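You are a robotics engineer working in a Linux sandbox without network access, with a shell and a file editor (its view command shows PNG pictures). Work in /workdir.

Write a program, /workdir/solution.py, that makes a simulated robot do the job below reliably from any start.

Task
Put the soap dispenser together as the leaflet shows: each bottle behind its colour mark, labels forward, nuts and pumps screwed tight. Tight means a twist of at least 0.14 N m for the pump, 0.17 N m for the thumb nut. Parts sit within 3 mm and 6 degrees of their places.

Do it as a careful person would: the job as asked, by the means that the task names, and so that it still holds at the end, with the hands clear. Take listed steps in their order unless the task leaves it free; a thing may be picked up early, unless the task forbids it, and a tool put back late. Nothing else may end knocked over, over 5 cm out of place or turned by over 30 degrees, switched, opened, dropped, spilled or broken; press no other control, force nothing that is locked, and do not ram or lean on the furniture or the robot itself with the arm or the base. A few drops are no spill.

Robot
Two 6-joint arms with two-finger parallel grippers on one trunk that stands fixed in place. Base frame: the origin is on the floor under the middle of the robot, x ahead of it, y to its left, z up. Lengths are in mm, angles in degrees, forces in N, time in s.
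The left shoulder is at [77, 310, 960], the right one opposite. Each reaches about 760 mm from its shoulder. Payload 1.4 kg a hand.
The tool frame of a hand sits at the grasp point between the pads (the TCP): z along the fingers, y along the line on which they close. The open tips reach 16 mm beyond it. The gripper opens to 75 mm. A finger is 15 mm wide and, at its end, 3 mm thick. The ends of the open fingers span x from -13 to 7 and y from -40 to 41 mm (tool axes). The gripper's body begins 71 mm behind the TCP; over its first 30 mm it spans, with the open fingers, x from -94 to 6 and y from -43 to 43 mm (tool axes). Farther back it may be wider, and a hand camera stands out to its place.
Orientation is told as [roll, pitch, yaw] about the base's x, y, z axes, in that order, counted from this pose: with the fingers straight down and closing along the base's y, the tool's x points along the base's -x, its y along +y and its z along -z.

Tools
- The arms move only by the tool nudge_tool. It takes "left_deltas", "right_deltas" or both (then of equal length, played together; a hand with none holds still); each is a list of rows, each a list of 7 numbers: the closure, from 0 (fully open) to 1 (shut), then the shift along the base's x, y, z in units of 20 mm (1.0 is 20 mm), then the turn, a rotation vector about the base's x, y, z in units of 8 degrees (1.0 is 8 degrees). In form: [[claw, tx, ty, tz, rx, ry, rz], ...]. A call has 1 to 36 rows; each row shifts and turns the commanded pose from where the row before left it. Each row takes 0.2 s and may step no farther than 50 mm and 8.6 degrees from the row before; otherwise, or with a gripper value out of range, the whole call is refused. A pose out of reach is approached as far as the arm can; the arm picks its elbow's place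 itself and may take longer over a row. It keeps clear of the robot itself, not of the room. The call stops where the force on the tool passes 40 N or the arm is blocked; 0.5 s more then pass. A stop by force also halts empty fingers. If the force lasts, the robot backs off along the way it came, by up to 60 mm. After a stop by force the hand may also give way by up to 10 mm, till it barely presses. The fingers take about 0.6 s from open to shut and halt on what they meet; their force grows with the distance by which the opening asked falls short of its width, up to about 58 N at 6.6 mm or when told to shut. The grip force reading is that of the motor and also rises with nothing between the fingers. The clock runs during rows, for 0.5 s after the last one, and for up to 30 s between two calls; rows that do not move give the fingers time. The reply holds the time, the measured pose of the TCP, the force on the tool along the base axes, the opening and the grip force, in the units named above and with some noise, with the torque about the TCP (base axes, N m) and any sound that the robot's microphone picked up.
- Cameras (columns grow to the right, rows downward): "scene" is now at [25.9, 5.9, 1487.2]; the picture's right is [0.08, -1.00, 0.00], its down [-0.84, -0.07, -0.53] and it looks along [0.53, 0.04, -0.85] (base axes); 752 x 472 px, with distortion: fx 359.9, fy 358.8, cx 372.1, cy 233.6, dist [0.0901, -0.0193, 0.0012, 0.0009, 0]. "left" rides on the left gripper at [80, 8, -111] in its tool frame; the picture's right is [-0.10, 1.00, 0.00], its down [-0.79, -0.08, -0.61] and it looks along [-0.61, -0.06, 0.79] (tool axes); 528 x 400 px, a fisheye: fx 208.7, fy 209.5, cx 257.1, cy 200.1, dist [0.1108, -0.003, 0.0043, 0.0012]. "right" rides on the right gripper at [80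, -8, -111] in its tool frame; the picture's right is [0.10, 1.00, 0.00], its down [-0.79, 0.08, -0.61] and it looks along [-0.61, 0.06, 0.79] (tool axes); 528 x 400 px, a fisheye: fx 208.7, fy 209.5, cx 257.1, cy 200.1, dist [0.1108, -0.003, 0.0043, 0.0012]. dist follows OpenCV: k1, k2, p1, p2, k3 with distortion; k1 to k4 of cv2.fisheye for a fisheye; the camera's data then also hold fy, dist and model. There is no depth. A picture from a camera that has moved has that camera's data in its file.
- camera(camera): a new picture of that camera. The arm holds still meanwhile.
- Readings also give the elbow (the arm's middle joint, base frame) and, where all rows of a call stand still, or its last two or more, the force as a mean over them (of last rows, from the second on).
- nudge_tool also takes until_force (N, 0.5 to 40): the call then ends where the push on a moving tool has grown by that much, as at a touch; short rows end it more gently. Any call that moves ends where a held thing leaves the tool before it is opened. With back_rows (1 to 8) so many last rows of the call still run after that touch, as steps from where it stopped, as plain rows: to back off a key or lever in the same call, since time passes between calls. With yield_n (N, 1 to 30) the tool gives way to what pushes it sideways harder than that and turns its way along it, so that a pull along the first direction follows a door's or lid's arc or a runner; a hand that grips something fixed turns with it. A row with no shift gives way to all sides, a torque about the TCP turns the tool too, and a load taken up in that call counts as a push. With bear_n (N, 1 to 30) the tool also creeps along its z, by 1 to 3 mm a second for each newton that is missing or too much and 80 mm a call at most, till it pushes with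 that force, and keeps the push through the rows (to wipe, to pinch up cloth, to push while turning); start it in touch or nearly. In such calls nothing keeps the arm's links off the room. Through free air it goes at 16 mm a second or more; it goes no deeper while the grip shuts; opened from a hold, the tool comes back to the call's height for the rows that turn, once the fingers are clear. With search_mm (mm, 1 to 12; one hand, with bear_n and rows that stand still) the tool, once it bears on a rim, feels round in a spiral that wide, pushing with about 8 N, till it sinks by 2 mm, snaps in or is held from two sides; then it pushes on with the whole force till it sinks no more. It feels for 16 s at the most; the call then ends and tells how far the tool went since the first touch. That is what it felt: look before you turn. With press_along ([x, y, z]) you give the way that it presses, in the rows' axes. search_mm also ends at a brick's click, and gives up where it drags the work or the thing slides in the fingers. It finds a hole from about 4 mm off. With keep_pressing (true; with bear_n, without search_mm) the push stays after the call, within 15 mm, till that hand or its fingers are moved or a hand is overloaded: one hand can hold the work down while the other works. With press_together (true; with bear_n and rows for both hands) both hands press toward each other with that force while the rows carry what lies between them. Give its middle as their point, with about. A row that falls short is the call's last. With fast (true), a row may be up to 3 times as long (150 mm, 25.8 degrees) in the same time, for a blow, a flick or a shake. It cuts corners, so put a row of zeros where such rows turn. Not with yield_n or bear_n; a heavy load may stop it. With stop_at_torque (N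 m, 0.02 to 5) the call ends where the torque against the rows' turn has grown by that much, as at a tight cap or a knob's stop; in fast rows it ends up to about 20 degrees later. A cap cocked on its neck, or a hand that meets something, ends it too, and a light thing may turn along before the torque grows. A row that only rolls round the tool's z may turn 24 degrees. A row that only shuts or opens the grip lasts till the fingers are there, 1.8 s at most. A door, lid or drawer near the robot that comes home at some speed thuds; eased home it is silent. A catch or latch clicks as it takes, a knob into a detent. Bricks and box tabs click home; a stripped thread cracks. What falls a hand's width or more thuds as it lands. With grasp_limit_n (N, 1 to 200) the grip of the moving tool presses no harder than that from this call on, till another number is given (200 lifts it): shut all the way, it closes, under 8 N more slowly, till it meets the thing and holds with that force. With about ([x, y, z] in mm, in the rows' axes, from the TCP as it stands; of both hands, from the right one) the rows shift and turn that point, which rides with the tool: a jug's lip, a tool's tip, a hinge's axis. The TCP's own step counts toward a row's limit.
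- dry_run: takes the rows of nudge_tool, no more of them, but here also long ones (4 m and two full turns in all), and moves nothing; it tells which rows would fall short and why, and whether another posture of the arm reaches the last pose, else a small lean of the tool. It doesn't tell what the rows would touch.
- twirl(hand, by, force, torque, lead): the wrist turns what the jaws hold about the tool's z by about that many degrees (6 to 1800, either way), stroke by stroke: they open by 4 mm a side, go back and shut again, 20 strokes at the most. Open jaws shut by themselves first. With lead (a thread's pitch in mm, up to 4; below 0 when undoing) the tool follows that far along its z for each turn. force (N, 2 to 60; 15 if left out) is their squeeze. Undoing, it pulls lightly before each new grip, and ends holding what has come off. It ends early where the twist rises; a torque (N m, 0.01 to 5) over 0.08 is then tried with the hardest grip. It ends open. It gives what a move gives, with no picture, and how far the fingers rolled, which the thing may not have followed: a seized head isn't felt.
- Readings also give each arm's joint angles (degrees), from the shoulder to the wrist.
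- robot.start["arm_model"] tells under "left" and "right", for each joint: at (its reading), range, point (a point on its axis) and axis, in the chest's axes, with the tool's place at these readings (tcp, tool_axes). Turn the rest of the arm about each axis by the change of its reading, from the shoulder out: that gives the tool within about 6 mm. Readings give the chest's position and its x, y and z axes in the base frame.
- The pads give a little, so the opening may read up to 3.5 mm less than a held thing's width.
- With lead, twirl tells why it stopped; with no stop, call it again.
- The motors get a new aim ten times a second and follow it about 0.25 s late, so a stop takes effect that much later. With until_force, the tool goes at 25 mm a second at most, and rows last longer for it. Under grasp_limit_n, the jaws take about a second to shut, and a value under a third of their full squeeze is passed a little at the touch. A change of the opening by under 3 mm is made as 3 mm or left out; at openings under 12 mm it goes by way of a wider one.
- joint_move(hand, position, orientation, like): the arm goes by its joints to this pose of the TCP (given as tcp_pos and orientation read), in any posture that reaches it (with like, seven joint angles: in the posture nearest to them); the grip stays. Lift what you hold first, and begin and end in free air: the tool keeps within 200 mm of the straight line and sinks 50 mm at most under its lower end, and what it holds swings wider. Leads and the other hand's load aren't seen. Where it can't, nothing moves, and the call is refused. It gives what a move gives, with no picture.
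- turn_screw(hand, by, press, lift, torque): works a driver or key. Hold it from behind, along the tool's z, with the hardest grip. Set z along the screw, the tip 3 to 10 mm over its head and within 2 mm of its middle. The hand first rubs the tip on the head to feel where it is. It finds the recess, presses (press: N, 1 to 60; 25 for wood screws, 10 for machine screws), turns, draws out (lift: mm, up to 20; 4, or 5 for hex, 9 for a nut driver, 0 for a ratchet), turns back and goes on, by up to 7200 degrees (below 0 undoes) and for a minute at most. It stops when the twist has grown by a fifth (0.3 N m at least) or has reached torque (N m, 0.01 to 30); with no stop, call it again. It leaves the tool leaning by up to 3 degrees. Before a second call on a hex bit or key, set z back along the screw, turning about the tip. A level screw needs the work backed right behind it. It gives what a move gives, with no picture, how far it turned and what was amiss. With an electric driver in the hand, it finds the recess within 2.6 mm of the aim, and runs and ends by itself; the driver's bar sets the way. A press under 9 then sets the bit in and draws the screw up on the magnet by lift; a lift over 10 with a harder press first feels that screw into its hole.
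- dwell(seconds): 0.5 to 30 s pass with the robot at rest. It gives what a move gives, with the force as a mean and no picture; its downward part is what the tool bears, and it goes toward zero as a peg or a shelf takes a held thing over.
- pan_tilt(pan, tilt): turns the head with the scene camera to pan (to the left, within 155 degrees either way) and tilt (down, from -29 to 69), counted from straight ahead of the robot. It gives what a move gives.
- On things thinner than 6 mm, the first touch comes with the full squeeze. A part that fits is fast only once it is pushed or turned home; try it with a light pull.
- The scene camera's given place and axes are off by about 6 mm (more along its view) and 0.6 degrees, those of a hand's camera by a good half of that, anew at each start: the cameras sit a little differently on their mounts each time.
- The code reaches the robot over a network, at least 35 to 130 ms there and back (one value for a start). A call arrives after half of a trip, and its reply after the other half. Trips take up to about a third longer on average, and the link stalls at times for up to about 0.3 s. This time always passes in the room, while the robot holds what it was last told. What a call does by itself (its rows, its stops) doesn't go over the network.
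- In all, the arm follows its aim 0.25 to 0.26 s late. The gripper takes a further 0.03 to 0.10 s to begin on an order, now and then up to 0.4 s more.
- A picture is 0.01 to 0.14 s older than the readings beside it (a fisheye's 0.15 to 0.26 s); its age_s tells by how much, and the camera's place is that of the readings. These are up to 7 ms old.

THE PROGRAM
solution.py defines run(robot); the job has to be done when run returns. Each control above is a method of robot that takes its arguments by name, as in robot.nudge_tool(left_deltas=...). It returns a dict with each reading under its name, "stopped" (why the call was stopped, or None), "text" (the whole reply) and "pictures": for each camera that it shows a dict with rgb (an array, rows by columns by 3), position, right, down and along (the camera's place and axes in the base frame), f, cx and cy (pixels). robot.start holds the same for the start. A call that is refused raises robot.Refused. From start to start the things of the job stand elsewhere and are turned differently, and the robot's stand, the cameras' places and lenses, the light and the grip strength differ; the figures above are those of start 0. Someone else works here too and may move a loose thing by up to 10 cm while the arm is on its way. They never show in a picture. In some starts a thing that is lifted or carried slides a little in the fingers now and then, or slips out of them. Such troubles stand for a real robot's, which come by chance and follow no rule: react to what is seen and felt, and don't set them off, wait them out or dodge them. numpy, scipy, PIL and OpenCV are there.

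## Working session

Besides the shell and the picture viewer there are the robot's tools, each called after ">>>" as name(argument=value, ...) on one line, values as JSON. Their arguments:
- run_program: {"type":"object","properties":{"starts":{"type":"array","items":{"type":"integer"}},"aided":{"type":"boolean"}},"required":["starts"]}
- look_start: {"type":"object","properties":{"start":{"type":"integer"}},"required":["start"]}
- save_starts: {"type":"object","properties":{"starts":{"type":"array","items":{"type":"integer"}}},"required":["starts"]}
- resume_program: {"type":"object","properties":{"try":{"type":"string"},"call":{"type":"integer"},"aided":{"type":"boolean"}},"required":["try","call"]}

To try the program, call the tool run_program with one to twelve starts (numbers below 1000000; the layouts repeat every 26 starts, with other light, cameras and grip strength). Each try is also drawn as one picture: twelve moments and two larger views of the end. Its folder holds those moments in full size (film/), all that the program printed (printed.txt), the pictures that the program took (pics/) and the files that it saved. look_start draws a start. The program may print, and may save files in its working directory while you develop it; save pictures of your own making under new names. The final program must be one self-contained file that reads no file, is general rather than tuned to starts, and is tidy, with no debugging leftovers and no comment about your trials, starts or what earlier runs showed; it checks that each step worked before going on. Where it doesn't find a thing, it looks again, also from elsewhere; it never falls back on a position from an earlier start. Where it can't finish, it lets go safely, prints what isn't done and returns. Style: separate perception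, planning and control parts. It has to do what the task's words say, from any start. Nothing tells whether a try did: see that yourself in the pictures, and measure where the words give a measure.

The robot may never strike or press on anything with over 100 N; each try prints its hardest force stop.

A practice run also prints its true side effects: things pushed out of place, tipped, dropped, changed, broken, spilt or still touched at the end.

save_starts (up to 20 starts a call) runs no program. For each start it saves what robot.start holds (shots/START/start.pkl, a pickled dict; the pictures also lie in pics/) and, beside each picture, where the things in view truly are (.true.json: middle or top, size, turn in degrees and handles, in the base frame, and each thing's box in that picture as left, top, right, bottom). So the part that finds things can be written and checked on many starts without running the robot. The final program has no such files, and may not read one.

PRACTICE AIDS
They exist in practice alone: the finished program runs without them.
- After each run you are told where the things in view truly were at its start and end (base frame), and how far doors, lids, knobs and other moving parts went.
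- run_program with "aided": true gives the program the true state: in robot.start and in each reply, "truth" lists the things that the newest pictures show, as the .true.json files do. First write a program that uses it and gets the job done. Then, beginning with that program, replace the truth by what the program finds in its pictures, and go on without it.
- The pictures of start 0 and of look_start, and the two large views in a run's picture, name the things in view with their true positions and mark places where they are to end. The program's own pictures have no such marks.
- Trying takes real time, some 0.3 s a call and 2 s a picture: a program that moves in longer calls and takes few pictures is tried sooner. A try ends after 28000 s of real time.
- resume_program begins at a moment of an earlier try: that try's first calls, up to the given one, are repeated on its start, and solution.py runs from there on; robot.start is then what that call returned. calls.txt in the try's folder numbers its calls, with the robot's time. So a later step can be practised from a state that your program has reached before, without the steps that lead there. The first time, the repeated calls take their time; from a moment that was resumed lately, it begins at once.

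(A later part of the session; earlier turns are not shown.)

```bash
cd /workdir && cat src/m9_job.py
```

```text
# ==================================================================================================
# Planning: the job
# ==================================================================================================

TRIES = 8                 # at each step
HEAD_PANS, HEAD_TILT = (12, -12, 34), 58
USUAL_MARGIN, RESCUE_MARGIN = 6.0, 2.0        # the room that a hand needs as it takes a part
SURE = 0.975              # the odds at which a label's side counts as known

BOTTLE_FEED = Feed(35, 1.5, ((16, 23), (-2, 5)))
PLATE_FEED = Feed(28, 1.2, ((15, 21.5), (-1, 9)))
NUT_FEED = Feed(13, 0.7, ((-1, 8.4),))
TUBE_FEED = Feed(NECK_TOP + TUBE + 8, 2.5, ((NECK_TOP + TUBE - 16, NECK_TOP + TUBE - 6),))
NUT_START = 60.0          # a turn that makes a nut's thread hold
NOZZLE_START = 3.0        # a pump is tight after two turns and this much more
PAN_LEAN = 16.0
PAN_SLIDES = ((3.0, -5, -4, -6), (3.0, 12, -4, -6), (-1.0, 8, -4, -5), (-0.5, 4, 19, -6))    # arguments of tipped_pan


def tipped_pan(end, pitch, along, forward, up):
    """The pan in the holder's frame, tipped onto the front corner at one end and shifted toward that corner."""
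    tipped = about((end * PAN[0], -PAN[1], 0), turned(x=PAN_LEAN) @ turned(y=end * pitch))
    return moved(end * along, PAN_Y - forward, BASE[2] + up) @ tipped


class Job:
    """The leaflet's steps. Each one first looks at how far it has got, so it can be tried again."""

    def __init__(self, robot):
        self.robot, self.world = robot, World(robot.start)
        self.watch = Watch(robot, self.world)
        self.hands = Hands(robot, self.world, self.watch)

    def steps(self):
        """What to do, by which method, and with which arguments."""
        return [("find the parts", self.get_acquainted), ("stand the holder within reach", self.stand_holder),
                *((f"put the {name} in", self.fit_bottle, name) for name in ("green bottle", "white bottle", "orange bottle")),
                ("put the lock plate on", self.fit_plate),
                *((f"screw the {name} on", self.fit_nut, name) for name in NUTS),
                *((f"screw the {name} on", self.fit_pump, name) for name in PUMPS),
                ("put the drip pan in", self.fit_pan), ("check the dispenser", self.check)]

    def run(self):
        steps = self.steps()
        while steps and self.attempt(*steps[0]):
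            steps.pop(0)
        print("Not done: " + "; ".join(step[0] for step in steps) if steps else "The dispenser is put together.")

    def attempt(self, what, method, *arguments):
        for tries in range(TRIES):
            try:
                if tries:
                    self.hands.clear()
                    self.watch.survey()
                method(*arguments)
                return True
            except (Trouble, self.robot.Refused) as trouble:
                print(f"Could not {what}: {trouble}.")
        with contextlib.suppress(Trouble, self.robot.Refused):
            self.hands.clear()
        return False

    # ---- looking

    def look_from(self, hand, place, worth):
        """Go to the view that is worth most. Returns whether there was one."""
        tool = choose_view(self.watch, hand, place, worth)
        if tool is not None:
            self.hands.travel(hand, tool)
            self.hands.arms[hand].open(FULL_OPENING)
        return tool is not None

    def locate(self, *names):
        """Search for the strays, and for those of these things whose place is not known."""
        world, strays = self.world, self.watch.strays
        while strays:
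            self.search_near(strays[0], world.pose(strays[0])[:3, 3])
            strays.pop(0)
        for pan in HEAD_PANS:
            if not world.shapes.keys() >= set(names):
                self.hands.park(*SIDE)
                self.robot.pan_tilt(pan=pan, tilt=HEAD_TILT)
                self.watch.survey()
        for name in names:
            places = [world.pose(other)[:3, 3] for other in world.shapes if other not in PARTS and name in PARTS]
            if name not in world.shapes and not any(self.search_near(name, place) for place in places):
                raise Trouble(f"the {name} is nowhere to be seen")

    def search_near(self, name, place):
        """Look at the surroundings of a place from several sides, until they show a part. Returns whether they did."""
        world, hand = self.world, nearest_hand(place)
        across = np.linspace(-STRAY, STRAY, 15)
        points = grid(place[0] + across, place[1] + across, [TABLE + 20])
        wanted, views = np.exp(-(length(points[:, :2] - place[:2]) / STRAY) ** 2), []

        def shown(view):
            return (view.free[view.index(view.project(points))] > 0) & view.unhidden(points, world.solids())

        def worth(view):
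            apart = min([120, *(length(view.pose[:3, 3] - other.pose[:3, 3]) for other in views)])
            return (view.tool[2, 3] > CRUISE) and apart * wanted[shown(view)].sum()

        self.hands.park(*SIDE)
        for camera in ("scene", hand, hand, hand, hand, hand):
            if camera == "scene" or self.look_from(hand, place, worth):
                views.append(self.watch.picture(camera))
                self.watch.learn(views[-1])
                wanted[shown(views[-1])] /= 2
            if len(views) in (4, 6) and self.watch.search_stray(views, name, place):
                return True
        return False

    def get_acquainted(self):
        """Find the parts, then let each hand look at those on its side, which calibrates its arm."""
        self.locate("holder")
        places = [self.world.pose(name)[:3, 3] for name in self.world.shapes]
        for hand in ("right", "left"):
            middle = np.mean([place for place in places if nearest_hand(place) == hand] or places, 0)
            radius = np.clip(length(middle[:2] - shoulder(hand)[:2]) - 50, 280, 390)
            point, good = from_polar(hand, (radius, bearing(hand, middle), 950, 0, 0, 0))[:3, 3], 0
            for spin in (-45, 45, 0, -80, 80):
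                if good < 2:
                    self.hands.travel(hand, viewing_pose(hand, point, 10, spin))
                    good += len(self.watch.see(hand)) > 1
            if good < 2:
                raise Trouble(f"the {hand} camera does not show the parts")

    def read_label(self, name):
        """The side of a bottle that bears its label. Looks from as many places as that takes."""
        world, labels = self.world, self.watch.labels

        def worth(view):
            odds, total = label_odds(labels[name]), 0.0
            for k in np.flatnonzero(odds > 0.01):
                sharpness = label_pixels(view, world.pose(name) @ turned(z=90 * k), others)[1]
                total += odds[k] * np.clip(sharpness - 0.22, 0, 0.4)
            return total and total * view.outline(world.shapes[name], world.pose(name)).share

        for _ in range(6):
            place, others = world.pose(name)[:3, 3], world.solids(name)
            if label_odds(labels[name]).max() > SURE or not self.look_from(nearest_hand(place), place, worth):
                break
            self.watch.see(nearest_hand(place), name)
        return int(labels[name].argmax())

    def inspect(self, hand, name):
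        """Look at a part once more, from a side that differs from where the hand's camera is now."""
        world, pose = self.world, self.world.pose(name)
        before, others = world.pose(hand + " camera")[:3, 3] - pose[:3, 3], world.solids(name)

        def worth(view):
            sight = view.pose[:3, 3] - pose[:3, 3]
            apart = length(np.cross(sight, before)) / length(sight) / length(before)
            return apart * view.outline(world.shapes[name], pose, others).share / length(sight)

        if self.look_from(hand, pose[:3, 3], worth):
            self.watch.see(hand, name)

    def sits(self, name, seat, across=2.7, up=1.5, tilt=3.0):
        """Whether a part is on the holder, close to a seat that is given in the holder's frame."""
        if name not in self.world.shapes or self.world.parent(name) != "holder":
            return False
        off, period = inverse(seat) @ self.world.pose(name, "holder"), self.world.shapes[name].period
        turn = wrap(heading(off), 360 if name in MARKS else period)
        return length(off[:2, 3]) < across and abs(off[2, 3]) < up and lean(off) < tilt and abs(turn) < 5.5

    def rest(self, name, seat):
        """Having seen that a part sits, believe that it lies flat at its seat's height."""
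        pose = self.world.pose(name, "holder")
        self.world.put(name, upright(*pose[:2, 3], seat[2, 3], heading(pose)), spread_on_plane(0.5, 0.5), "holder")

    # ---- getting hold of parts

    def plan(self, name, ways):
        """How to take a part along one of these ways. One that lies awkwardly is first put down elsewhere."""
        usual = [kind_of(name)]
        choices = [usual] if name in MARKS else [usual, usual + RESCUES[family(name)]]
        for _ in range(3):
            fallen = self.world.pose(name)[2, 2] < np.cos(10 * DEGREE)
            for kinds in choices[-1:] if fallen else choices:
                plan = choose_grasp(self.world, name, ways, kinds, USUAL_MARGIN, self.hands.failed)
                if plan:
                    return plan
            self.rearrange(name)
        raise Trouble(f"no hand can take the {name} to its place")

    def rearrange(self, name):
        """Put a part down on a free place, upright if that can be done in one move."""
        ways = resting_ways(self.world, name)
        plan = choose_grasp(self.world, name, ways, RESCUES[family(name)], RESCUE_MARGIN, self.hands.failed)
        if plan is None:
            raise Trouble(f"no hand can get at the {name}")
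        self.hands.take(name, plan)
        self.hands.put_down(plan.hand, name, None, plan.way.seat)
        self.watch.lose(name)
        self.locate(name)

    # ---- the steps

    def stand_holder(self):
        world = self.world
        for _ in range(3):
            self.locate("holder")
            pose, goal = world.pose("holder"), choose_holder_place(world)
            now, then = reach_margin(np.array([(*T[:2, 3], heading(T)) for T in (pose, goal)]))
            if now > 3 or then < now + 10:
                return
            way = Way(goal, [blend(pose, goal, share) for share in (0.5, 1)], 0)
            plan = choose_grasp(world, "holder", [way], [kind_of("holder")], RESCUE_MARGIN, self.hands.failed)
            if plan is None:
                raise Trouble("no hand can take the holder")
            self.hands.drag(plan)

    def ways_to(self, seat, heights, cost=0.0):
        """The way straight down to a seat that is given in the holder's frame."""
        return Way(seat, [moved(z=z) @ self.world.pose("holder") @ seat for z in heights], cost)

    def bottle_ways(self, name, side):
        """Into the pocket from its front or back. A wrong turn is a stopgap, to be put right by a second grasp."""
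        ways = []
        for k in range(4):
            seat = moved(MARKS[name], ROW, BASE[2]) @ turned(z=-90 * k)
            if k == side or not self.sits(name, seat):
                down = self.ways_to(seat, (BOTTLE_FEED.hover + 8, 0), 0 if k == side else 60 + 10 * ((k - side) % 2 == 0))
                ways += [down._replace(poses=[self.world.pose("holder") @ moved(0, y, BOTTLE_FEED.hover + 14) @ seat,
                                              *down.poses]) for y in (-65, 65)]
        return sorted(ways, key=lambda way: way.cost)

    def fit_bottle(self, name):
        world, hands = self.world, self.hands
        self.locate("holder", name)
        for _ in range(6):
            if lean(world.pose(name)) > 30:
                self.rearrange(name)
                continue
            side = self.read_label(name)
            seat = moved(MARKS[name], ROW, BASE[2]) @ turned(z=-90 * side)
            if self.sits(name, seat):
                self.rest(name, seat)
                return
            plan = self.plan(name, self.bottle_ways(name, side))
            in_pocket = length((inverse(seat) @ world.pose(name, "holder"))[:2, 3]) < 10
            hand, entry = plan.hand, inverse(world.pose("holder")) @ plan.way.poses[0]
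            hands.take(name, plan)
            if in_pocket:
                out = upright(*entry[:3, 3], heading(world.pose(name, "holder")))
                hands.shift(hand, name, world.pose(name), world.pose("holder") @ out, 8)
            hands.bring(hand, name, world.pose("holder") @ entry)
            if self.watch.labels[name].argmax() != side:
                raise Trouble("its label is on another side")
            hover = moved(z=BOTTLE_FEED.hover + 6) @ plan.way.seat
            hands.shift(hand, name, world.pose("holder") @ entry, world.pose("holder") @ hover, 8)
            hands.feed(hand, name, lambda: world.pose("holder") @ plan.way.seat, grid([-20, 20], [-20, 20], [0]), BOTTLE_FEED)
            hands.let_go(hand, name, "holder", plan.way.seat)
            self.watch.see(hand, name)
        raise Trouble("it does not sit as it should")

    def fit_plate(self):
        world, hands, seat = self.world, self.hands, moved(0, ROW, POST_TOP)
        self.locate("holder", "plate")
        if not self.sits("plate", seat, up=3, tilt=5):
            for name in MARKS:
                self.fit_bottle(name)
            plan = self.plan("plate", [self.ways_to(seat @ turned(z=yaw), (45, 0)) for yaw in (0, 180)])
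            hands.take("plate", plan)
            hands.bring(plan.hand, "plate", moved(z=45) @ world.pose("holder") @ plan.way.seat)
            hands.feed(plan.hand, "plate", lambda: world.pose("holder") @ plan.way.seat,
                       grid([-POST, POST], [0], [0]), PLATE_FEED)
            hands.let_go(plan.hand, "plate", "holder", moved(z=1) @ plan.way.seat, (1, 1, 2.5, 2, 1.5, 1))
            self.watch.see(plan.hand, "plate")
            if not self.sits("plate", seat, up=3, tilt=5):
                self.inspect(plan.hand, "plate")
            if not self.sits("plate", seat, up=3, tilt=5):
                raise Trouble("it does not lie on the posts")
        self.rest("plate", seat)
        self.watch.fixed.update(MARKS)

    def is_threaded(self, name, axis, highest):
        """Whether a part stands on a thread whose seat is given in the holder's frame."""
        if name not in self.world.shapes or self.world.parent(name) != "holder":
            return False
        off = inverse(axis) @ self.world.pose(name, "holder")
        return length(off[:2, 3]) < 2.7 and -1.5 < off[2, 3] < highest and lean(off) < 5

    def fit_nut(self, name):
        world, hands = self.world, self.hands
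        seat = moved(POST * (2 * NUTS.index(name) - 1), ROW, THREADS["nut"].seat)
        self.locate("holder", name)
        if not self.is_threaded(name, seat, 8.4):
            ways = [self.ways_to(seat @ turned(z=yaw), (30, 0)) for yaw in range(0, 360, 10)]
            ways = [way._replace(poses=[*way.poses, way.poses[-1] @ turned(z=-NUT_START)]) for way in ways]
            plan = self.plan(name, ways)
            hands.take(name, plan)
            hands.bring(plan.hand, name, moved(z=30) @ world.pose("holder") @ plan.way.seat)
            hands.feed(plan.hand, name, lambda: world.pose("holder") @ plan.way.seat, np.zeros((1, 3)), NUT_FEED)
            hands.leave_on_thread(plan.hand, name, world.pose("holder") @ plan.way.seat, NUT_FEED.steps[-1][0], NUT_START)
            self.watch.see(plan.hand, name)
            if not self.is_threaded(name, seat, 8.4):
                raise Trouble("it did not take the thread")
        Screwing(hands, name).tighten()
        self.rest(name, seat)
        self.watch.fixed.update(("plate", name))

    def neck_seat(self, bottle, yaw=0.0):
        """Where a pump sits on a bottle, in the holder's frame."""
        return upright(*carry(self.world.pose(bottle, "holder"), (0, 0, SHOULDER))[:2], THREADS["pump"].seat, yaw)

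    def fit_pump(self, name):
        """The pumps go on from the bottle farthest from their board, so the hand need not reach over one."""
        world, hands = self.world, self.hands
        self.locate("holder", name, *MARKS)
        bottle = next((bottle for bottle in MARKS if self.is_threaded(name, self.neck_seat(bottle), 11)), None)
        if bottle is None:
            bare = [bottle for bottle in MARKS
                    if not any(self.is_threaded(pump, self.neck_seat(bottle), 11) for pump in PUMPS)]
            bottle = max(bare, key=lambda bottle: length(world.pose(bottle)[:3, 3] - shoulder("right")))
            plan = self.plan(name, [self.ways_to(self.neck_seat(bottle, -yaw), (TUBE_FEED.hover + 6, 0), yaw / 60)
                                    for yaw in range(10, 360, 10)])

            def seat():
                return world.pose("holder") @ self.neck_seat(bottle, heading(plan.way.seat))

            hands.take(name, plan)
            hands.bring(plan.hand, name, moved(z=TUBE_FEED.hover + 6) @ seat())
            hands.feed(plan.hand, name, seat, np.array([(0, 0, -TUBE), (0, 0, 0)]), TUBE_FEED)
            hands.shift(plan.hand, name, moved(z=TUBE_FEED.steps[-1][0]) @ seat(), moved(z=NECK_TOP + 9) @ seat(), 6)
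            hands.hook_on(plan.hand, name, seat)
            hands.leave_on_thread(plan.hand, name, seat(), 0, 0)
            world.loosen(bottle, spread_on_plane(0.5, 1.5))
            self.watch.see(plan.hand, name)
            if not self.is_threaded(name, self.neck_seat(bottle), 11):
                raise Trouble("it does not stand on the neck")
        screwing = Screwing(hands, name)
        if screwing.height > 5.5:
            screwing.point(NOZZLE_START)
        world.loosen(bottle, spread_on_plane(0.5, 1.5))
        screwing.tighten()
        world.loosen(bottle, spread_on_plane(0.5, 1.5))
        self.watch.fixed.add(name)

    def fit_pan(self):
        """A pan that seems to have an edge on its rim is rubbed home. After that, a doubt counts for less."""
        world, seat = self.world, moved(0, PAN_Y, BASE[2])
        self.locate("holder", "pan")
        if not self.sits("pan", seat, across=8, up=5, tilt=12):
            self.lay_pan()
        for highest in (2.3, 3.0, 3.6):
            corners = carry(world.pose("pan", "holder"), grid([-1, 1], [-1, 1], [0]) * PAN)
            if self.sits("pan", seat, across=3.5, up=3, tilt=6) and corners[:, 2].max() < BASE[2] + highest:
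                return
            for take in takes(world, "pan", [PAN_RUB])[:1]:
                self.hands.rub("pan", take)
                self.watch.see(take.hand, "pan")
                self.inspect(take.hand, "pan")
        raise Trouble("it does not lie in its rim")

    def lay_pan(self):
        """The bottles leave room only for a leaning hand. So the pan is set down on a corner, slid against
        the rim's end, laid on its front edge, slid against the rim's front, and let go."""
        world, hands = self.world, self.hands
        ways = [self.ways_to(tipped_pan(end, *PAN_SLIDES[0][:3], 0) @ turned(z=yaw), (0,)) for end in (-1, 1) for yaw in (0, 180)]
        ways = [way._replace(poses=[world.pose("holder") @ moved(0, -18, 45) @ way.seat, *way.poses]) for way in ways]
        plan = self.plan("pan", ways)
        hand, landing = plan.hand, plan.way.seat
        end, flip = np.sign(landing[0, 2]), turned(z=180 * (landing[0, 0] < 0))

        def over(y, z):
            return world.pose("holder") @ moved(0, y, z) @ landing

        hands.take("pan", plan)
        hands.bring(hand, "pan", over(-18, 45))
        hands.shift(hand, "pan", over(-18, 45), over(-5, 18), 6)
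        hands.line_up(hand, "pan", lambda: over(-1, 12), grid([-1, 1], [0], [0]) * PAN, 1.8, "pan", "holder")
        stops = [over(-1, 12), *(world.pose("holder") @ tipped_pan(end, *slide) @ flip for slide in PAN_SLIDES)]
        for a, b in zip(stops, stops[1:]):
            hands.shift(hand, "pan", a, b, 3)
        hands.check_load(hand, "pan")
        hands.let_go(hand, "pan", "holder", moved(0, PAN_Y, BASE[2] + 1) @ flip, (2, 2, 2, 4, 1.5, 1))
        self.watch.see(hand, "pan")
        self.inspect(hand, "pan")

    def check(self):
        self.hands.park(*SIDE)
        gone = self.watch.learn(self.watch.picture("scene"))[1]
        amiss = [name for name in gone if not name.endswith("board")]
        if amiss:
            raise Trouble("the head camera does not show in place: " + ", ".join(amiss))


def run(robot):
    Job(robot).run()
```

```bash
cd /workdir && cat src/m1_geometry.py src/m2_shapes.py
```

```text
"""Put the soap dispenser together.

The file has four parts: geometry, perception, control and planning. Lengths are in mm, angles
in degrees, and a pose is a 4 x 4 matrix.

Perception matches outline models of the parts to the pictures. One Kalman filter holds the
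parts' poses together with the errors of both arms and all three cameras, so every picture also
calibrates the robot. Control moves the soft arms with their joint friction allowed for. Planning
picks grasps and places within reach, goes through the leaflet's steps and checks each of them.
"""
import contextlib
import copy
import itertools
from collections import namedtuple

import cv2
import numpy as np


class Trouble(Exception):
    """A step did not work out."""


# ==================================================================================================
# Geometry
# ==================================================================================================

AXES = np.eye(3)
DEGREE = np.pi / 180


def rotation(vector):
    return cv2.Rodrigues(np.asarray(vector, float) * DEGREE)[0]


def turn_vector(R):
    return cv2.Rodrigues(np.ascontiguousarray(R[:3, :3]))[0].ravel() / DEGREE


def frame(R=AXES, t=(0, 0, 0)):
    T = np.eye(4)
    T[:3, :3], T[:3, 3] = R, t
    return T


def moved(x=0.0, y=0.0, z=0.0):
    return frame(t=(x, y, z))


def turned(x=0.0, y=0.0, z=0.0):
    return frame(rotation((x, y, z)))


def upright(x, y, z, yaw=0.0):
    return frame(rotation((0, 0, yaw)), (x, y, z))


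def inverse(T):
    return frame(T[:3, :3].T, -T[:3, :3].T @ T[:3, 3])


def carry(T, points):
    return np.asarray(points, float) @ T[:3, :3].T + T[:3, 3]


def blend(A, B, share):
    """The pose that lies this share of the way from A to B."""
    R = rotation(share * turn_vector(B[:3, :3] @ A[:3, :3].T)) @ A[:3, :3]
    return frame(R, A[:3, 3] + share * (B[:3, 3] - A[:3, 3]))


def about(point, T):
    """A turn made about a point instead of the origin."""
    return moved(*point) @ T @ inverse(moved(*point))


def heading(T):
    return np.arctan2(T[1, 0], T[0, 0]) / DEGREE


def lean(T):
    """The angle between a pose's z axis and the vertical."""
    return np.arccos(min(1.0, abs(T[2, 2]))) / DEGREE


def wrap(angle, period=360.0):
    return (angle + period / 2) % period - period / 2


def length(v):
    return np.linalg.norm(v, axis=-1)


def grid(*axes):
    return np.stack(np.meshgrid(*axes, indexing="ij"), -1).reshape(-1, len(axes)).astype(float)


def eased(count):
    """Shares of a move, one for each row, that start and end gently."""
    t = np.arange(1, count + 1) / count
    return 0.4 * t + 0.6 * t * t * (3 - 2 * t)


# The six joints are: swing, shoulder, elbow, wrist pitch, wrist roll and spin.
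SIDE = {"left": 1.0, "right": -1.0}
LOWEST = np.array([-140.0, -88, 30, -88, -88, -118])
HIGHEST = np.array([140.0, 118, 172, 88, 88, 118])
LINKS = (((0, 0, 0), 2, 0), ((20, 0, 0), 1, 0), ((0, 0, 264), 1, -90),
         ((245, 0, 60), 1, -90), ((0, 0, -74), 0, 0), ((0, 0, 0), 2, 0))
MASSES = ((1, 1.4, (0, 0, 130)), (2, 1.0, (120, 0, 50)), (3, 0.45, (0, 0, -55)), (5, 1.0, (-5, 0, -65)))
DOWN = frame(np.diag([-1.0, 1.0, -1.0]))
TOOL = moved(-44, 0, -166.3) @ DOWN


def shoulder(hand):
    return np.array([60.0, 300 * SIDE[hand], 960.0])


def bearing(hand, point):
    """The direction in which a point lies from a shoulder."""
    x, y = np.subtract(point[:2], shoulder(hand)[:2])
    return np.arctan2(y, x) / DEGREE


def nearest_hand(point):
    return "left" if point[1] > 0 else "right"


def link_frames(hand, joints):
    frames = [moved(*shoulder(hand))]
    for (offset, axis, zero), angle in zip(LINKS, joints):
        frames.append(frames[-1] @ frame(rotation(AXES[axis] * (angle + zero)), offset))
    return frames[1:]


def tool_at(hand, joints):
    return link_frames(hand, joints)[-1] @ TOOL


def joints_at(hand, pose):
    """The joint angles for a tool pose. Out of reach, the elbow's angle falls below its range."""
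    wrist = moved(*-shoulder(hand)) @ pose @ inverse(TOOL)
    swing = np.arctan2(wrist[1, 3], wrist[0, 3]) / DEGREE
    B = turned(z=-swing) @ wrist
    pitch, roll, spin = np.array([np.arctan2(B[0, 2], B[2, 2]), np.arcsin(np.clip(-B[1, 2], -1, 1)),
                                  np.arctan2(B[1, 0], B[1, 1])]) / DEGREE
    x, _, z = B[:3, 3] - (20, 0, 0) + rotation((0, pitch, 0)) @ (0, 0, 74)
    upper, fore = 264.0, np.hypot(245, 60)
    bend = np.arccos(np.clip((x * x + z * z - upper ** 2 - fore ** 2) / (2 * upper * fore), -1, 1))
    lift = (np.arctan2(x, z) - np.arctan2(fore * np.sin(bend), upper + fore * np.cos(bend))) / DEGREE
    elbow = (bend + np.arctan2(60, 245)) / DEGREE
    return np.array([swing, lift, elbow, pitch - lift - elbow + 180, roll, spin])


def joint_axes(frames):
    """A point on each joint's axis, and its direction."""
    return (np.array([T[:3, 3] for T in frames]),
            np.array([T[:3, link[1]] for T, link in zip(frames, LINKS)]))


def weight_torques(frames):
    """The torque (N m) that the arm's own weight puts on each joint."""
    points, axes = joint_axes(frames)
    torques = np.zeros(6)
    for link, mass, middle in MASSES:
        lever = carry(frames[link], middle) - points
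        torques[:link + 1] += (mass * 9.81e-3 * (lever[:, 0] * axes[:, 1] - lever[:, 1] * axes[:, 0]))[:link + 1]
    return torques


def joint_room(joints):
    """How far the joint nearest to an end of its range is from that end."""
    return min((joints - LOWEST).min(), (HIGHEST - joints).min())


def orientation(tool):
    """A tool's roll, pitch and yaw as the robot tells them."""
    R = tool @ DOWN
    return np.array([np.arctan2(R[2, 1], R[2, 2]) / DEGREE, -np.arcsin(R[2, 0]) / DEGREE, heading(R)])


def read_pose(reply, hand):
    roll, pitch, yaw = reply[hand + "_orientation"]
    return moved(*reply[hand + "_tcp_pos"]) @ turned(z=yaw) @ turned(y=pitch) @ turned(x=roll) @ DOWN


# ==================================================================================================
# Perception: what the parts look like
# ==================================================================================================

TABLE = 740.0                               # height of the table top
BOARD = (110.0, 160.0, 9.0)                 # half sizes and thickness of the two boards
BASE = (120.0, 62.0, 12.0)                  # the same of the holder's base; its front is its -y side
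ROW, PITCH, POST = 22.0, 56.0, 108.0        # y of the row of pockets, their spacing, x of the posts
POCKET, WALL_TOP = 25.3, 39.2               # half width and height of a pocket
POST_TOP, STUD_TOP = 103.0, 116.5
PAN_Y, RIM = -33.0, (81.2, 21.3, 16.0)      # middle, inner half sizes and top of the drip pan's rim
BOTTLE_HALF, SHOULDER, NECK, BOTTLE_TOP = 23.8, 89.8, 10.8, 114.4
PLATE = (118.9, 21.0, 4.0)
NUT, NUT_TOP = 12.2, 15.2
PAN = (79.7, 19.6, 17.0)
COLLAR, COLLAR_TOP, PUMP_TOP, TUBE = 14.8, 20.7, 44.6, 60.0   # counted from the collar's lower rim
RAILS, RACK_TOP = 21.0, 81.0                # heights over the table at which plate and pumps wait
GOOD_CLEARANCE = 25.0

FINGER_LINES = (((7.6, 1.35, 15.8), (8.0, 6.6, -14.5), (8.05, 23.5, -55.2), (7.3, 24.2, -61.6),
                 (-42.8, 1.3, -27.0), (-6.35, -0.7, 13.3)),
                ((7.5, 2.2, 15.3), (8.15, 7.1, -14.5), (7.5, 22.8, -50.9), (4.5, 25.0, -66.5),
                 (-43.7, 1.7, -28.0), (-3.7, -0.5, 15.1)))


class Shape:
    """A part as sample points on its edges, and as solids that hide what lies behind them.

    An edge sample has a tangent, the normals of its two faces (zero for an edge that shows from
    every side), a rounding radius, a weight, and a weight for when it shows as a mere crease.
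    The patches are points that show the part's paint. A turn by the period leaves its outline alike.
    """

    def __init__(self, spacing, paint=None, patches=None, period=360.0):
        self.spacing, self.paint, self.patches, self.period = spacing, paint, patches, period
        self.boxes, self.cylinders = [], []
        self.rows = np.zeros((0, 15))
        self.details = slice(0)       # the samples that show only from near by

    @property
    def points(self):
        return self.rows[::1 + len(self.rows) // 80, :3]

    @property
    def middle(self):
        return self.rows[:, :3].mean(0)

    def _add(self, points, *columns):
        one = np.ones((len(points), 1))
        self.rows = np.vstack([self.rows, np.hstack([points] + [one * c for c in columns])])

    def _shares(self, span, least=1):
        count = max(least, round(span / self.spacing))
        return (np.arange(count)[:, None] + 0.5) / count

    def line(self, a, b, weight=1.0, faces=np.zeros((2, 3)), radius=0.0, crease=1.0, trim=1.5):
        a, b, trim = np.array(a, float), np.array(b, float), trim + radius
        tangent, span = (b - a) / length(b - a), length(b - a) - 2 * trim
        self._add(a + tangent * (trim + span * self._shares(span)), tangent, *faces, radius, weight, crease)

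    def rectangle(self, x0, x1, y0, y1, z, weight=1.0, up=0, **style):
        corners = [(x0, y0, z), (x1, y0, z), (x1, y1, z), (x0, y1, z), (x0, y0, z)]
        for a, b, side in zip(corners, corners[1:], (-AXES[1], AXES[0], AXES[1], -AXES[0])):
            self.line(a, b, weight, (side * abs(up), AXES[2] * up), **style)

    def circle(self, x, y, size, z, weight=1.0, up=0, radius=0.0, crease=1.0):
        angles = 2 * np.pi * self._shares(4 * np.pi * size, 10)
        out = np.hstack([np.cos(angles), np.sin(angles), 0 * angles])
        self._add(size * out + (x, y, z), np.cross(AXES[2], out), out * abs(up), AXES[2] * up,
                  radius, weight, crease)

    def box(self, x0, x1, y0, y1, z0, z1):
        self.boxes.append(np.array([(x0, y0, z0), (x1, y1, z1)]))

    def block(self, x0, x1, y0, y1, z0, z1, foot=1.0, **style):
        self.box(x0, x1, y0, y1, z0, z1)
        self.rectangle(x0, x1, y0, y1, z1, 1.0, 1, **style)
        self.rectangle(x0, x1, y0, y1, z0, foot, -1, **style)
        if z1 - z0 > 20:
            for x, side_x in ((x0, -AXES[0]), (x1, AXES[0])):
                for y, side_y in ((y0, -AXES[1]), (y1, AXES[1])):
                    self.line((x, y, z0), (x, y, z1), 1.0, (side_x, side_y), **style)

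    def cylinder(self, x, y, size, z0, z1, weight=1.0):
        self.cylinders.append((x, y, size, z0, z1))
        points = (x, y, z0 + 1) + AXES[2] * (z1 - z0 - 2) * self._shares(2 * (z1 - z0 - 2))
        for sense in (-1, 1):
            self._add(points, sense * AXES[2], np.zeros(6), -size, weight, 1.0)

    def edges(self, eye):
        """The points, tangents and weights of the edges that show from this place."""
        points, tangents, A, B = (self.rows[:, i:i + 3] for i in (0, 3, 6, 9))
        radius, weight, crease = self.rows[:, 12:].T
        cores = points - radius[:, None] * (A + B)
        sight = eye - cores
        out = np.cross(tangents, sight)
        distance = length(out) + 1e-9
        out *= (np.where((out * (A + B)).sum(1) < 0, -1, 1) / distance)[:, None]
        inward = np.cross(out, tangents)
        inward *= np.sign((inward * sight).sum(1))[:, None]
        near = np.minimum(abs(radius) / distance, 0.9)[:, None]
        out = out * np.sqrt(1 - near ** 2) + near * inward
        a, b = (A * sight).sum(1) > 0, (B * sight).sum(1) > 0
        seen = cores + abs(radius)[:, None] * np.where((a & b)[:, None], (A + B) * 0.707, out)
        weight = weight * np.where(A.any(1), np.where(a & b, crease, a | b), distance > 1.3 * abs(radius))
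        weight[self.details] *= length(eye) < 330
        keep = (weight > 0) & ~self.hides(eye, np.where((radius < 0)[:, None], seen, points))
        return seen[keep], tangents[keep], weight[keep]

    def hides(self, eye, points, grow=-0.15):
        """Which of the sight lines from the eye to these points pass through the part."""
        rays = points - eye
        rays = np.where(abs(rays) < 1e-9, 1e-9, rays)
        hidden = np.zeros(len(points), bool)
        for low, high in self.boxes:
            a, b = (low - grow - eye) / rays, (high + grow - eye) / rays
            enter, leave = np.minimum(a, b).max(1), np.maximum(a, b).min(1)
            hidden |= (enter < leave) & (leave > 0) & (enter < 1)
        flat = (rays[:, :2] ** 2).sum(1)
        for x, y, size, z0, z1 in self.cylinders:
            off = eye[:2] - (x, y)
            along = rays[:, :2] @ off
            root = np.sqrt(np.maximum(along ** 2 - flat * (off @ off - (size + grow) ** 2), 0))
            a, b = (z0 - grow - eye[2]) / rays[:, 2], (z1 + grow - eye[2]) / rays[:, 2]
            enter = np.maximum((-along - root) / flat, np.minimum(a, b))
            leave = np.minimum((root - along) / flat, np.maximum(a, b))
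            hidden |= (enter < leave) & (leave > 0) & (enter < 1)
        return hidden

    def gap(self, points):
        """How far these points lie outside the part (negative: inside)."""
        gaps = [np.full(len(points), np.inf)]
        beyond = [np.maximum(low - points, points - high) for low, high in self.boxes]
        beyond += [np.c_[length(points[:, :2] - (x, y)) - size, np.maximum(z0 - points[:, 2], points[:, 2] - z1)]
                   for x, y, size, z0, z1 in self.cylinders]
        gaps += [length(np.maximum(d, 0)) + np.minimum(d.max(1), 0) for d in beyond]
        return np.min(gaps, 0)


def holder_shape():
    shape = Shape(4, "grey", grid(np.linspace(-100, 100, 4), [-48, -20, 54], [BASE[2]]))
    floor, x, y = 10.7, 84.65, 28.7
    shape.block(-118.55, 118.55, -60.4, 60.4, 0, floor, foot=0.5, crease=0.7)
    shape.rectangle(-x, x, ROW - y, ROW + y, WALL_TOP, 0.5)
    shape.rectangle(-RIM[0], RIM[0], PAN_Y - RIM[1], PAN_Y + RIM[1], RIM[2] - 1, 0.3)
    for middle in (-PITCH, 0, PITCH):
        shape.rectangle(middle - POCKET, middle + POCKET, ROW - POCKET, ROW + POCKET, WALL_TOP)
    for side in (-1, 1):
        shape.box(-x, x, *sorted((ROW + side * POCKET, ROW + side * y)), floor, WALL_TOP)
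        shape.box(-x, x, *sorted(PAN_Y + side * (RIM[1] + np.array([0, 3]))), floor, RIM[2] - 1)
        shape.box(*sorted((side * RIM[0], side * x)), PAN_Y - RIM[1], PAN_Y + RIM[1], floor, RIM[2] - 1)
        for wall in ((POCKET, PITCH - POCKET), (PITCH + POCKET, x)):
            shape.box(*sorted(side * np.array(wall)), ROW - y, ROW + y, floor, WALL_TOP)
        for corner in (ROW - y, ROW + y):
            shape.line((side * x, corner, floor), (side * x, corner, WALL_TOP), 0.5)
        for size, z0, z1 in ((5.9, floor, POST_TOP), (2.65, POST_TOP, STUD_TOP)):
            shape.cylinder(side * POST, ROW, size, z0, z1, 0.5)
            shape.circle(side * POST, ROW, size, z1)
        shape.circle(side * POST, ROW, 5.9, floor)
    return shape


def bottle_shape(paint):
    shape, half = Shape(3, paint, grid([-15, 15], [-15, 15], [SHOULDER - 8, SHOULDER]), 90), BOTTLE_HALF
    shape.block(-half, half, -half, half, 0.55, SHOULDER, radius=4.2, crease=0.25)
    shape.cylinder(0, 0, NECK, SHOULDER, BOTTLE_TOP)
    shape.circle(0, 0, NECK, BOTTLE_TOP, 0.7, 1, crease=0.6)
    shape.circle(0, 0, 7.8, BOTTLE_TOP)
    shape.circle(0, 0, NECK, SHOULDER, 0.4)
    return shape


def plate_shape():
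    shape, (x, y, z) = Shape(3, "grey", grid([-88, -28, 28, 88], [-10, 10], [PLATE[2]]), 180), PLATE
    shape.box(-x, x, -y, y, 0, z)
    shape.rectangle(-x, x, -y, y, z)
    for middle, size in ((-POST, 3.5), (-PITCH, 12.3), (0, 12.3), (PITCH, 12.3), (POST, 3.5)):
        shape.circle(middle, 0, size, z)
    return shape


def nut_shape():
    shape = Shape(2.5, "brass", grid([-5, 5], [-5, 5], [NUT_TOP - 2]), 1)
    shape.cylinder(0, 0, NUT, 3.9, NUT_TOP)
    shape.circle(0, 0, NUT, NUT_TOP)
    shape.circle(0, 0, NUT, 3.9, 0.5)
    shape.circle(0, 0, 3.0, NUT_TOP)
    shape.cylinder(0, 0, 7.0, 0, 3.9, 0.5)
    shape.circle(0, 0, 7.0, 0, 0.5, -1)
    return shape


def pan_shape():
    shape, (x, y, z) = Shape(3, "black", grid(np.linspace(-68, 68, 5), [-9, 9], [PAN[2] - 4]), 180), PAN
    shape.rectangle(-x, x, -y, y, z, 1.0, 1, crease=0, trim=5)
    shape.rectangle(-x, x, -y, y, 2.2, 0.4, -1, crease=0, trim=5)
    shape.box(-x, x, -y, y, 2.2, 12)
    shape.details = slice(len(shape.rows), None)
    for side in (-1, 1):
        shape.box(-x, x, *sorted((side * (y - 2), side * y)), 12, z)
        for rib in np.arange(-60, 61, 20) + side:
            shape.line((rib, -13, 12.7), (rib, 13, 12.7), 1.5, (side * AXES[0], side * AXES[0]))
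    return shape


def pump_shape():
    """The nozzle points along -y."""
    shape = Shape(2.5, "black", grid([-6, 6], [-6, 6], [6, 12]))
    shape.cylinder(0, 0, 2.4, -TUBE, 0, 0.5)
    shape.cylinder(0, 0, COLLAR, 0, COLLAR_TOP)
    shape.circle(0, 0, COLLAR, 0, 1.0, -1)
    shape.circle(0, 0, COLLAR, COLLAR_TOP, 1.0, 1, radius=1.0, crease=0.3)
    shape.cylinder(0, 0, 5.0, COLLAR_TOP, 34.7)
    shape.cylinder(0, 0, 9.8, 34.7, PUMP_TOP)
    shape.circle(0, 0, 9.8, 34.7, 1.0, -1, radius=1.0, crease=0.3)
    shape.circle(0, 0, 9.8, PUMP_TOP, 1.0, 1, radius=1.0, crease=0.5)
    shape.block(-3.05, 3.05, -25.5, -8.8, 37, 44, radius=0.8, crease=0.3)
    return shape


def board_shape(rack=False):
    patches = grid([-85, 0, 85], [-135, -45, 45, 135], [BOARD[2]])
    shape, (x, y, z) = Shape(8, "grey", patches, 360 if rack else 180), BOARD
    shape.block(-x, x, -y, y, 0, z, foot=0.5, radius=2.5, crease=0.5)
    if rack:
        shape.block(-99.8, 99.8, 94.5, 134.5, 75.8, RACK_TOP, foot=0.5)
        shape.box(-99.8, -95, 94.5, 134.5, z, 75.8)
        shape.box(95, 99.8, 94.5, 134.5, z, 75.8)
        for rail in (-109, 20):
            shape.box(-94, -35, rail - 3.5, rail + 3.5, z, RAILS)
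    return shape


def deck_shape():
    """The plate on which the arms stand, with the margin that the robot keeps from it."""
    shape = Shape(50)
    shape.block(-90, 187, -450, 450, TABLE, 879)
    return shape


DECK = deck_shape()
MARKS = {"orange bottle": -PITCH, "green bottle": PITCH, "white bottle": 0.0}     # x of each colour mark
NUTS, PUMPS = ("first nut", "second nut"), ("first pump", "second pump", "third pump")
THINGS = {                # the shape of each thing and the heights at which it may stand (None: on the ground)
    "holder": (holder_shape(), (TABLE,)),
    "pump board": (board_shape(rack=True), (TABLE,)),
    "bottle board": (board_shape(), (TABLE,)),
    "plate": (plate_shape(), (TABLE + RAILS, None)),
    "pan": (pan_shape(), (None,)),
    **{name: (pump_shape(), (TABLE + RACK_TOP,)) for name in PUMPS},
    **{name: (bottle_shape(name.split()[0]), (None,)) for name in MARKS},
    **{name: (nut_shape(), (None,)) for name in NUTS}}
PARTS = (*MARKS, "plate", *NUTS, *PUMPS, "pan")


def family(name):
    return name.split()[-1]


def clearance(points, solids):
    """The least distance of these points from the table and the things on it. Things far off are left out."""
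    least = points[:, 2].min() - TABLE
    for shape, pose in solids:
        local = carry(inverse(pose), points)
        low, high = shape.rows[:, :3].min(0) - GOOD_CLEARANCE, shape.rows[:, :3].max(0) + GOOD_CLEARANCE
        local = local[((local > low) & (local < high)).all(1)]
        if len(local):
            least = min(least, shape.gap(local).min())
    return least


def finger_corners(hand, opening):
    """Both fingers' outlines as the hand's camera sees them, in the tool frame."""
    return [(np.array(corners) + (0, opening / 2, 0)) * (1, side * SIDE[hand], 1)
            for corners, side in zip(FINGER_LINES, (-1, 1))]


def finger_shape(hand, opening):
    shape = Shape(2.5)
    for corners in finger_corners(hand, opening):
        for i in (0, 1, 2, 4) if opening > 25 else (0, 1, 2):
            shape.line(corners[i], corners[i + 1], trim=1.0)
    return shape
```

```bash
cd /workdir && cat src/m7_arm.py; cat tmp/fake2.py; cat tmp/e24.py; cat tmp/drop.py tmp/e22.py; cat tmp/ed.py mk.sh
```

```text
# ==================================================================================================
# Control: one arm
# ==================================================================================================

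TRAVEL_STEP = np.array([4.0, 4, 4, 6, 6, 8])      # degrees of each joint in one row
BACKSWING = np.array([0.9, 0.9, 0.9, 0.9, 1.2, 1.2])
FRICTION = np.array([[-0.38, -1.2, -0.85, -0.7, -0.65, -0.57], [0.38, 1.0, 0.7, 0.55, 0.6, 0.57]])


def joint_line(start, end):
    count = max(2, int(np.ceil((abs(end - start) / TRAVEL_STEP).max())))
    return [start + (end - start) * share for share in eased(count)]


def straight_line(start, end, step):
    span = max(length(end[:3, 3] - start[:3, 3]), 2.5 * length(turn_vector(inverse(start) @ end)))
    return [blend(start, end, share) for share in eased(max(2, int(np.ceil(span / step))))]


class Arm:
    """One arm. It is sent to true poses; the world model turns them into motor angles.

    A joint stops short of its command by its friction, so each command leads by what that joint
    was last seen to trail in that direction.
    """

    def __init__(self, robot, world, hand):
        self.robot, self.world, self.hand = robot, world, hand
        self.reply = robot.start
        self.command = read_pose(robot.start, hand)
        self.aim = self.joints.copy()
        self.way = np.ones(6)
        self.trail, self.unloaded_trail = FRICTION.copy(), FRICTION.copy()
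        self.closure = 0.0

    @property
    def joints(self):
        return self.world.joints[self.hand]

    @property
    def pose(self):
        return self.world.pose(self.hand)

    @property
    def opening(self):
        return self.reply[self.hand + "_gripper_width"]

    @property
    def twist(self):
        """The torque (N m) against a clockwise turn about the vertical."""
        return self.reply[self.hand + "_wrist_torque"][2]

    def _send(self, commands, rest, play, **options):
        """Play commanded joint angles, one row each unless a step is too long for a row."""
        rows = []
        for joints in commands:
            pose = tool_at(self.hand, np.clip(joints, LOWEST - 1, HIGHEST + 1))
            shift, turn = pose[:3, 3] - self.command[:3, 3], turn_vector(pose @ inverse(self.command))
            count = 1 + int(max(length(shift) / 49, length(turn) / 8.5))
            shift, turn = np.round(shift / count, 1), np.round(turn / count, 2)     # as the robot rounds them
            rows += [[self.closure, *(shift / 20).tolist(), *(turn / 8).tolist()]] * count
            self.command = frame(rotation(count * turn) @ self.command[:3, :3], self.command[:3, 3] + count * shift)
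        rows += [[self.closure] + [0.0] * 6] * rest
        for first in range(0, len(rows), 36):
            self._read(self.robot.nudge_tool(**{self.hand + "_deltas": rows[first:first + 36]}, **options), play)

    def _read(self, reply, play):
        self.reply, reading = reply, read_pose(reply, self.hand)
        self.world.arm_moved(self.hand, joints_at(self.hand, reading), play, self.opening)
        if reply["stopped"]:
            self.command, self.aim = reading, self.joints.copy()
            raise Trouble(f"the {self.hand} arm was stopped: {reply['stopped']}")

    def _restate_command(self):
        """Rows are relative. If the free arm is farther off than friction explains, name the commanded pose."""
        off = joints_at(self.hand, self.command) - self.joints
        if max((FRICTION[0] - off).max(), (off - FRICTION[1]).max()) > 0.8:
            with contextlib.suppress(self.robot.Refused):
                self._read(self.robot.joint_move(hand=self.hand, position=self.command[:3, 3].tolist(),
                                                 orientation=orientation(self.command).tolist(),
                                                 like=list(self.reply[self.hand + "_joint angles"])),
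                           self.world.play[self.hand])

    def _follow(self, path, free):
        """Go through these motor angles. In free air, learn from where the joints end."""
        play, commands, run = self.world.play[self.hand], [], np.zeros(6)
        for joints in path:
            onward = (joints - self.aim) * self.way
            step = self.way * np.where(onward > -0.1, np.maximum(onward, 0), onward)
            run = np.where(step * self.way < 0, 0, run) + abs(step)
            self.way = np.where(step * self.way < 0, -self.way, self.way)
            self.aim = self.aim + step
            play = np.clip(play + step / 0.2, -1, 1)
            commands.append(self.aim + self.trail[(self.way > 0).astype(int), range(6)])
        self._send(commands, 2 + free, play)
        if free and self.closure < 1:
            self._restate_command()
        if free:
            lag = np.clip(self.aim - self.joints, -1, 1)
            self.trail[(self.way > 0).astype(int), range(6)] += 0.6 * (run > 0.6) * lag
            self.trail = np.clip(self.trail, FRICTION - 1.6, FRICTION + 1.6)

    def _motor_joints(self, pose, play=np.zeros(6)):
        joints = self.world.motor_joints(self.hand, pose, play)
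        if joint_room(joints) < min(-2, joint_room(self.joints) - 2):
            raise Trouble(f"a pose is out of the {self.hand} arm's reach")
        return joints

    def move(self, poses, free=True):
        self._follow([self._motor_joints(pose) for pose in poses], free)

    def slide(self, start, end, step=5.0, free=True):
        self.move(straight_line(start, end, step), free)

    def withdraw(self, shift):
        """Move by this shift, or as much of it as is within reach."""
        poses = [self.pose, *straight_line(self.pose, moved(*shift) @ self.pose, 9.0)]
        rooms = [joint_room(self.world.motor_joints(self.hand, pose)) for pose in poses[1:]]
        poses = poses[:1 + (np.minimum.accumulate(rooms) > 0).sum()]
        self.move(poses[1:], free=self.closure < 1)

    def settle(self, pose):
        """Come to a pose from a little above it, with every joint moving, so that none is left stuck."""
        way = self._motor_joints(pose) - self.world.motor_joints(self.hand, moved(z=12) @ pose)
        way = np.where(abs(way) > 0.25, np.sign(way), (1, 1, 1, 1, -1, 1)) * np.maximum(abs(way), BACKSWING)
        end = self._motor_joints(pose, np.sign(way))
        self._follow(joint_line(self.aim, end - way) + [end - way * share for share in np.linspace(1, 0, 5)], True)

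    def relax(self):
        """Stop pushing on what the hand touches."""
        slack = self.joints + FRICTION.mean(0)
        self._send(joint_line(joints_at(self.hand, self.command), slack), 2, self.world.play[self.hand])
        self.aim = self.joints.copy()

    def open(self, opening):
        closure = float(np.clip(1 - opening / FULL_OPENING, 0, 1))
        if closure != self.closure:
            if self.closure == 1:
                self.trail = self.unloaded_trail.copy()
            self.closure = closure
            self._send([], 3, self.world.play[self.hand])

    def shut(self, force):
        self.closure, self.unloaded_trail = 1.0, self.trail.copy()
        self._send([], 3, self.world.play[self.hand], grasp_limit_n=force)


exec(open('/workdir/tmp/fake.py').read())
IMS=[]
# part falls at a random place along its way; planning only
name=sys.argv[1].replace('_',' ');idx={'green bottle':2,'white bottle':3,'orange bottle':4,'plate':5,'first nut':6,'second nut':7,'first pump':8,'third pump':10,'pan':11}[name]
for s in map(int,sys.argv[2:]):
    CUR[0]=None;R=Fake(s);P=truth_world(s);J=Job(R);st_=J.steps();
    for x in st_[:idx]: J.attempt(*x)
    J.hands.park(*SIDE);snap=pickle.dumps((J.world.state,J.world.covariance));J0=copy.deepcopy((J.world.copy().__dict__,{h:{k:v for k,v in a.__dict__.items() if k not in('robot','world','reply')} for h,a in J.hands.arms.items()}))
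    rng=np.random.default_rng(s);a,b=J.world.pose(name)[:3,3],J.world.pose('holder')[:3,3];sh=THINGS[name][0]
    for k in range(4):
        d=copy.deepcopy(J0);J.world.__dict__=d[0];J.hands.parked={'left','right'}
        for h in d[1]: J.hands.arms[h].__dict__.update(d[1][h])
        while 1:
            p=a+(b-a)*rng.uniform()+rng.normal(0,45,3);tip={'bottle':90,'nut':rng.choice([90,180,37]),'pump':90}.get(family(name),0)
            T=upright(*p[:2],0,rng.uniform(0,360))@turned(x=tip)@turned(z=rng.choice([0,55+90,-55-90+360,180]) if 'pump' in name else 0)@moved(*-sh.middle);T=moved(z=ground(J.world,p)-carry(T,sh.points)[:,2].min())@T
            if clearance(carry(moved(z=3)@T,sh.rows[:,:3]),J.world.solids(name))>2 and is_vacant(J.world,name,T): break
        J.world.put(name,T,SEATED);LOG.clear();t=time.time();t0=R.t
        ok=J.attempt(*st_[idx]);h=nearest_hand(p)
        if not ok:
            W=J.world;im=np.full((450,500,3),255,np.uint8)
            for n in W.shapes:
                for q in carry(W.pose(n),W.shapes[n].rows[:,:3]): cv2.circle(im,(int(310-q[1]/2),int(380-q[0]/2)),1 if n==name else 0,(0,0,255) if n==name else (0,0,0),-1)
            cv2.putText(im,'%d %d takes %d ways %d'%(s,k,len(takes(W,name,RESCUES[family(name)])),len(resting_ways(W,name))),(5,70),0,.5,(255,0,0));IMS.append(im[50:310])
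        print(s,k,'OK' if ok else 'FAIL','r %d dir %d tip %d'%(length(p[:2]-shoulder(h)[:2]),wrap(np.arctan2(T[1,2],T[0,2])/DEGREE-bearing(h,p)),tip),'sim %d cpu %d'%(R.t-t0,time.time()-t),*LOG,flush=True)
if IMS: tile(IMS[:9],3,'/workdir/tmp/f_%s.png'%family(name))
# practice only: put each nut against the rack before fitting it
Screwing.point=lambda s,g:None
Screwing.tighten=lambda s:None
def to_rack(J,name):
    W=J.world;r=np.random.default_rng(int(SPY[0].t*10));J.locate(name)
    for _ in range(20):
        T=W.pose('pump board')@moved(r.uniform(-75,95),80,9)
        ways=[Way(T@turned(z=y),[moved(z=40)@W.pose('pump board')@moved(0,-18)@inverse(W.pose('pump board'))@T@turned(z=y),T@turned(z=y)],0) for y in range(0,360,10)]
        p=choose_grasp(W,name,ways,RESCUES['nut'][1:],6,[])
        if p and comfort(W,p.hand,[p.way.seat@p.square],hand_points(36),W.solids(name),6)>-99: break
    H=J.hands;H.take(name,p);H.travel(p.hand,p.way.poses[0]@W.pose(p.hand,name));H.line_up(p.hand,name,lambda:p.way.poses[0],np.zeros((1,3)),1.5)
    H.shift(p.hand,name,p.way.poses[0],moved(z=-1)@p.way.seat);H.let_go(p.hand,name,None,p.way.seat);H.park('left','right');J.watch.lose(name);J.locate(name)
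    note('AT RACK',W.pose(name,'pump board')[:3,3])
_steps=Job.steps
def steps(J):
    s=_steps(J)
    return s[:6]+[('rack',lambda n:to_rack(J,n),NUTS[0]),s[6],('rack',lambda n:to_rack(J,n),NUTS[1]),s[7]]
Job.steps=steps
TRIES=4
# practice only: let parts fall on purpose
TRIES=4
RNG=[None]
def _rng():
    if RNG[0] is None: RNG[0]=np.random.default_rng(int(abs(np.sum(SPY[0].start['left_tcp_pos'])*10+np.sum(SPY[0].start['pictures']['scene']['rgb'][::50,::50]))))
    return RNG[0]
_bring=Hands.bring;_feed=Hands.feed;LATER=set()
def bring(s,hand,name,pose):
    if name in PENDING:
        r=_rng();PENDING.remove(name)
        if r.uniform()<HOVER and name!='pan': LATER.add(name)
        else:
            s.park(*(o for o in SIDE if o!=hand));route=plan_route(s.world,hand,pose@s.world.pose(hand,name));arm=s.arms[hand]
            k=int(r.integers(1,max(2,len(route)-1)));arm.move(route[:k]);arm.closure=1-min(75,s.kinds[name].opening+8)/75;arm.trail=arm.unloaded_trail.copy()
            arm.move((route[k:]+route[-1:]*3)[:3]);note('INJECTED',name,k,len(route),arm.pose[:3,3]);s.kinds[name]=s.kinds[name]._replace(width=500);raise Trouble('injected drop')
    _bring(s,hand,name,pose)
def feed(s,hand,name,seat,points,feed_):
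    if name in LATER:
        LATER.remove(name);s.arms[hand].open(min(75,s.kinds[name].opening+8));note('INJECTED at hover',name);s.kinds[name]=s.kinds[name]._replace(width=500);raise Trouble('injected drop')
    _feed(s,hand,name,seat,points,feed_)
Hands.bring=bring;Hands.feed=feed
_clear=Hands.clear
def clear(s):
    _clear(s)
    for n,k in s.kinds.items():
        if k.width==500: s.kinds[n]=kind_of(n)
Hands.clear=clear
HOVER=.2
PENDING={'plate','first nut','second nut','first pump','second pump','pan'}
Screwing.point=lambda s,g:None
Screwing.tighten=lambda s:None
_steps=Job.steps
Job.steps=lambda s:[x for i,x in enumerate(_steps(s)) if i not in (10,12)]
_att=Job.attempt
Job.attempt=lambda s,*a:_att(s,*a) or a[0].startswith(('screw','put the drip'))
TRIES=4
def sub(f,a,b,n=1):
    p='/workdir/src/'+f+'.py' if '/' not in f else f;s=open(p).read()
    assert s.count(a)>=1,('missing',f,a[:70])
    assert n==0 or s.count(a)==n,('count',f,a[:70],s.count(a))
    open(p,'w').write(s.replace(a,b))
def block(f,a,b,new):
    p='/workdir/src/'+f+'.py' if '/' not in f else f;s=open(p).read();i=s.index(a);j=s.index(b,i+1) if b else len(s)
    open(p,'w').write(s[:i]+new+s[j:])
#!/bin/bash
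# mk.sh experiment.py : build an experimental solution.py
cd /workdir; cat src/m*.py tmp/devtools.py "$@" > solution.py
```

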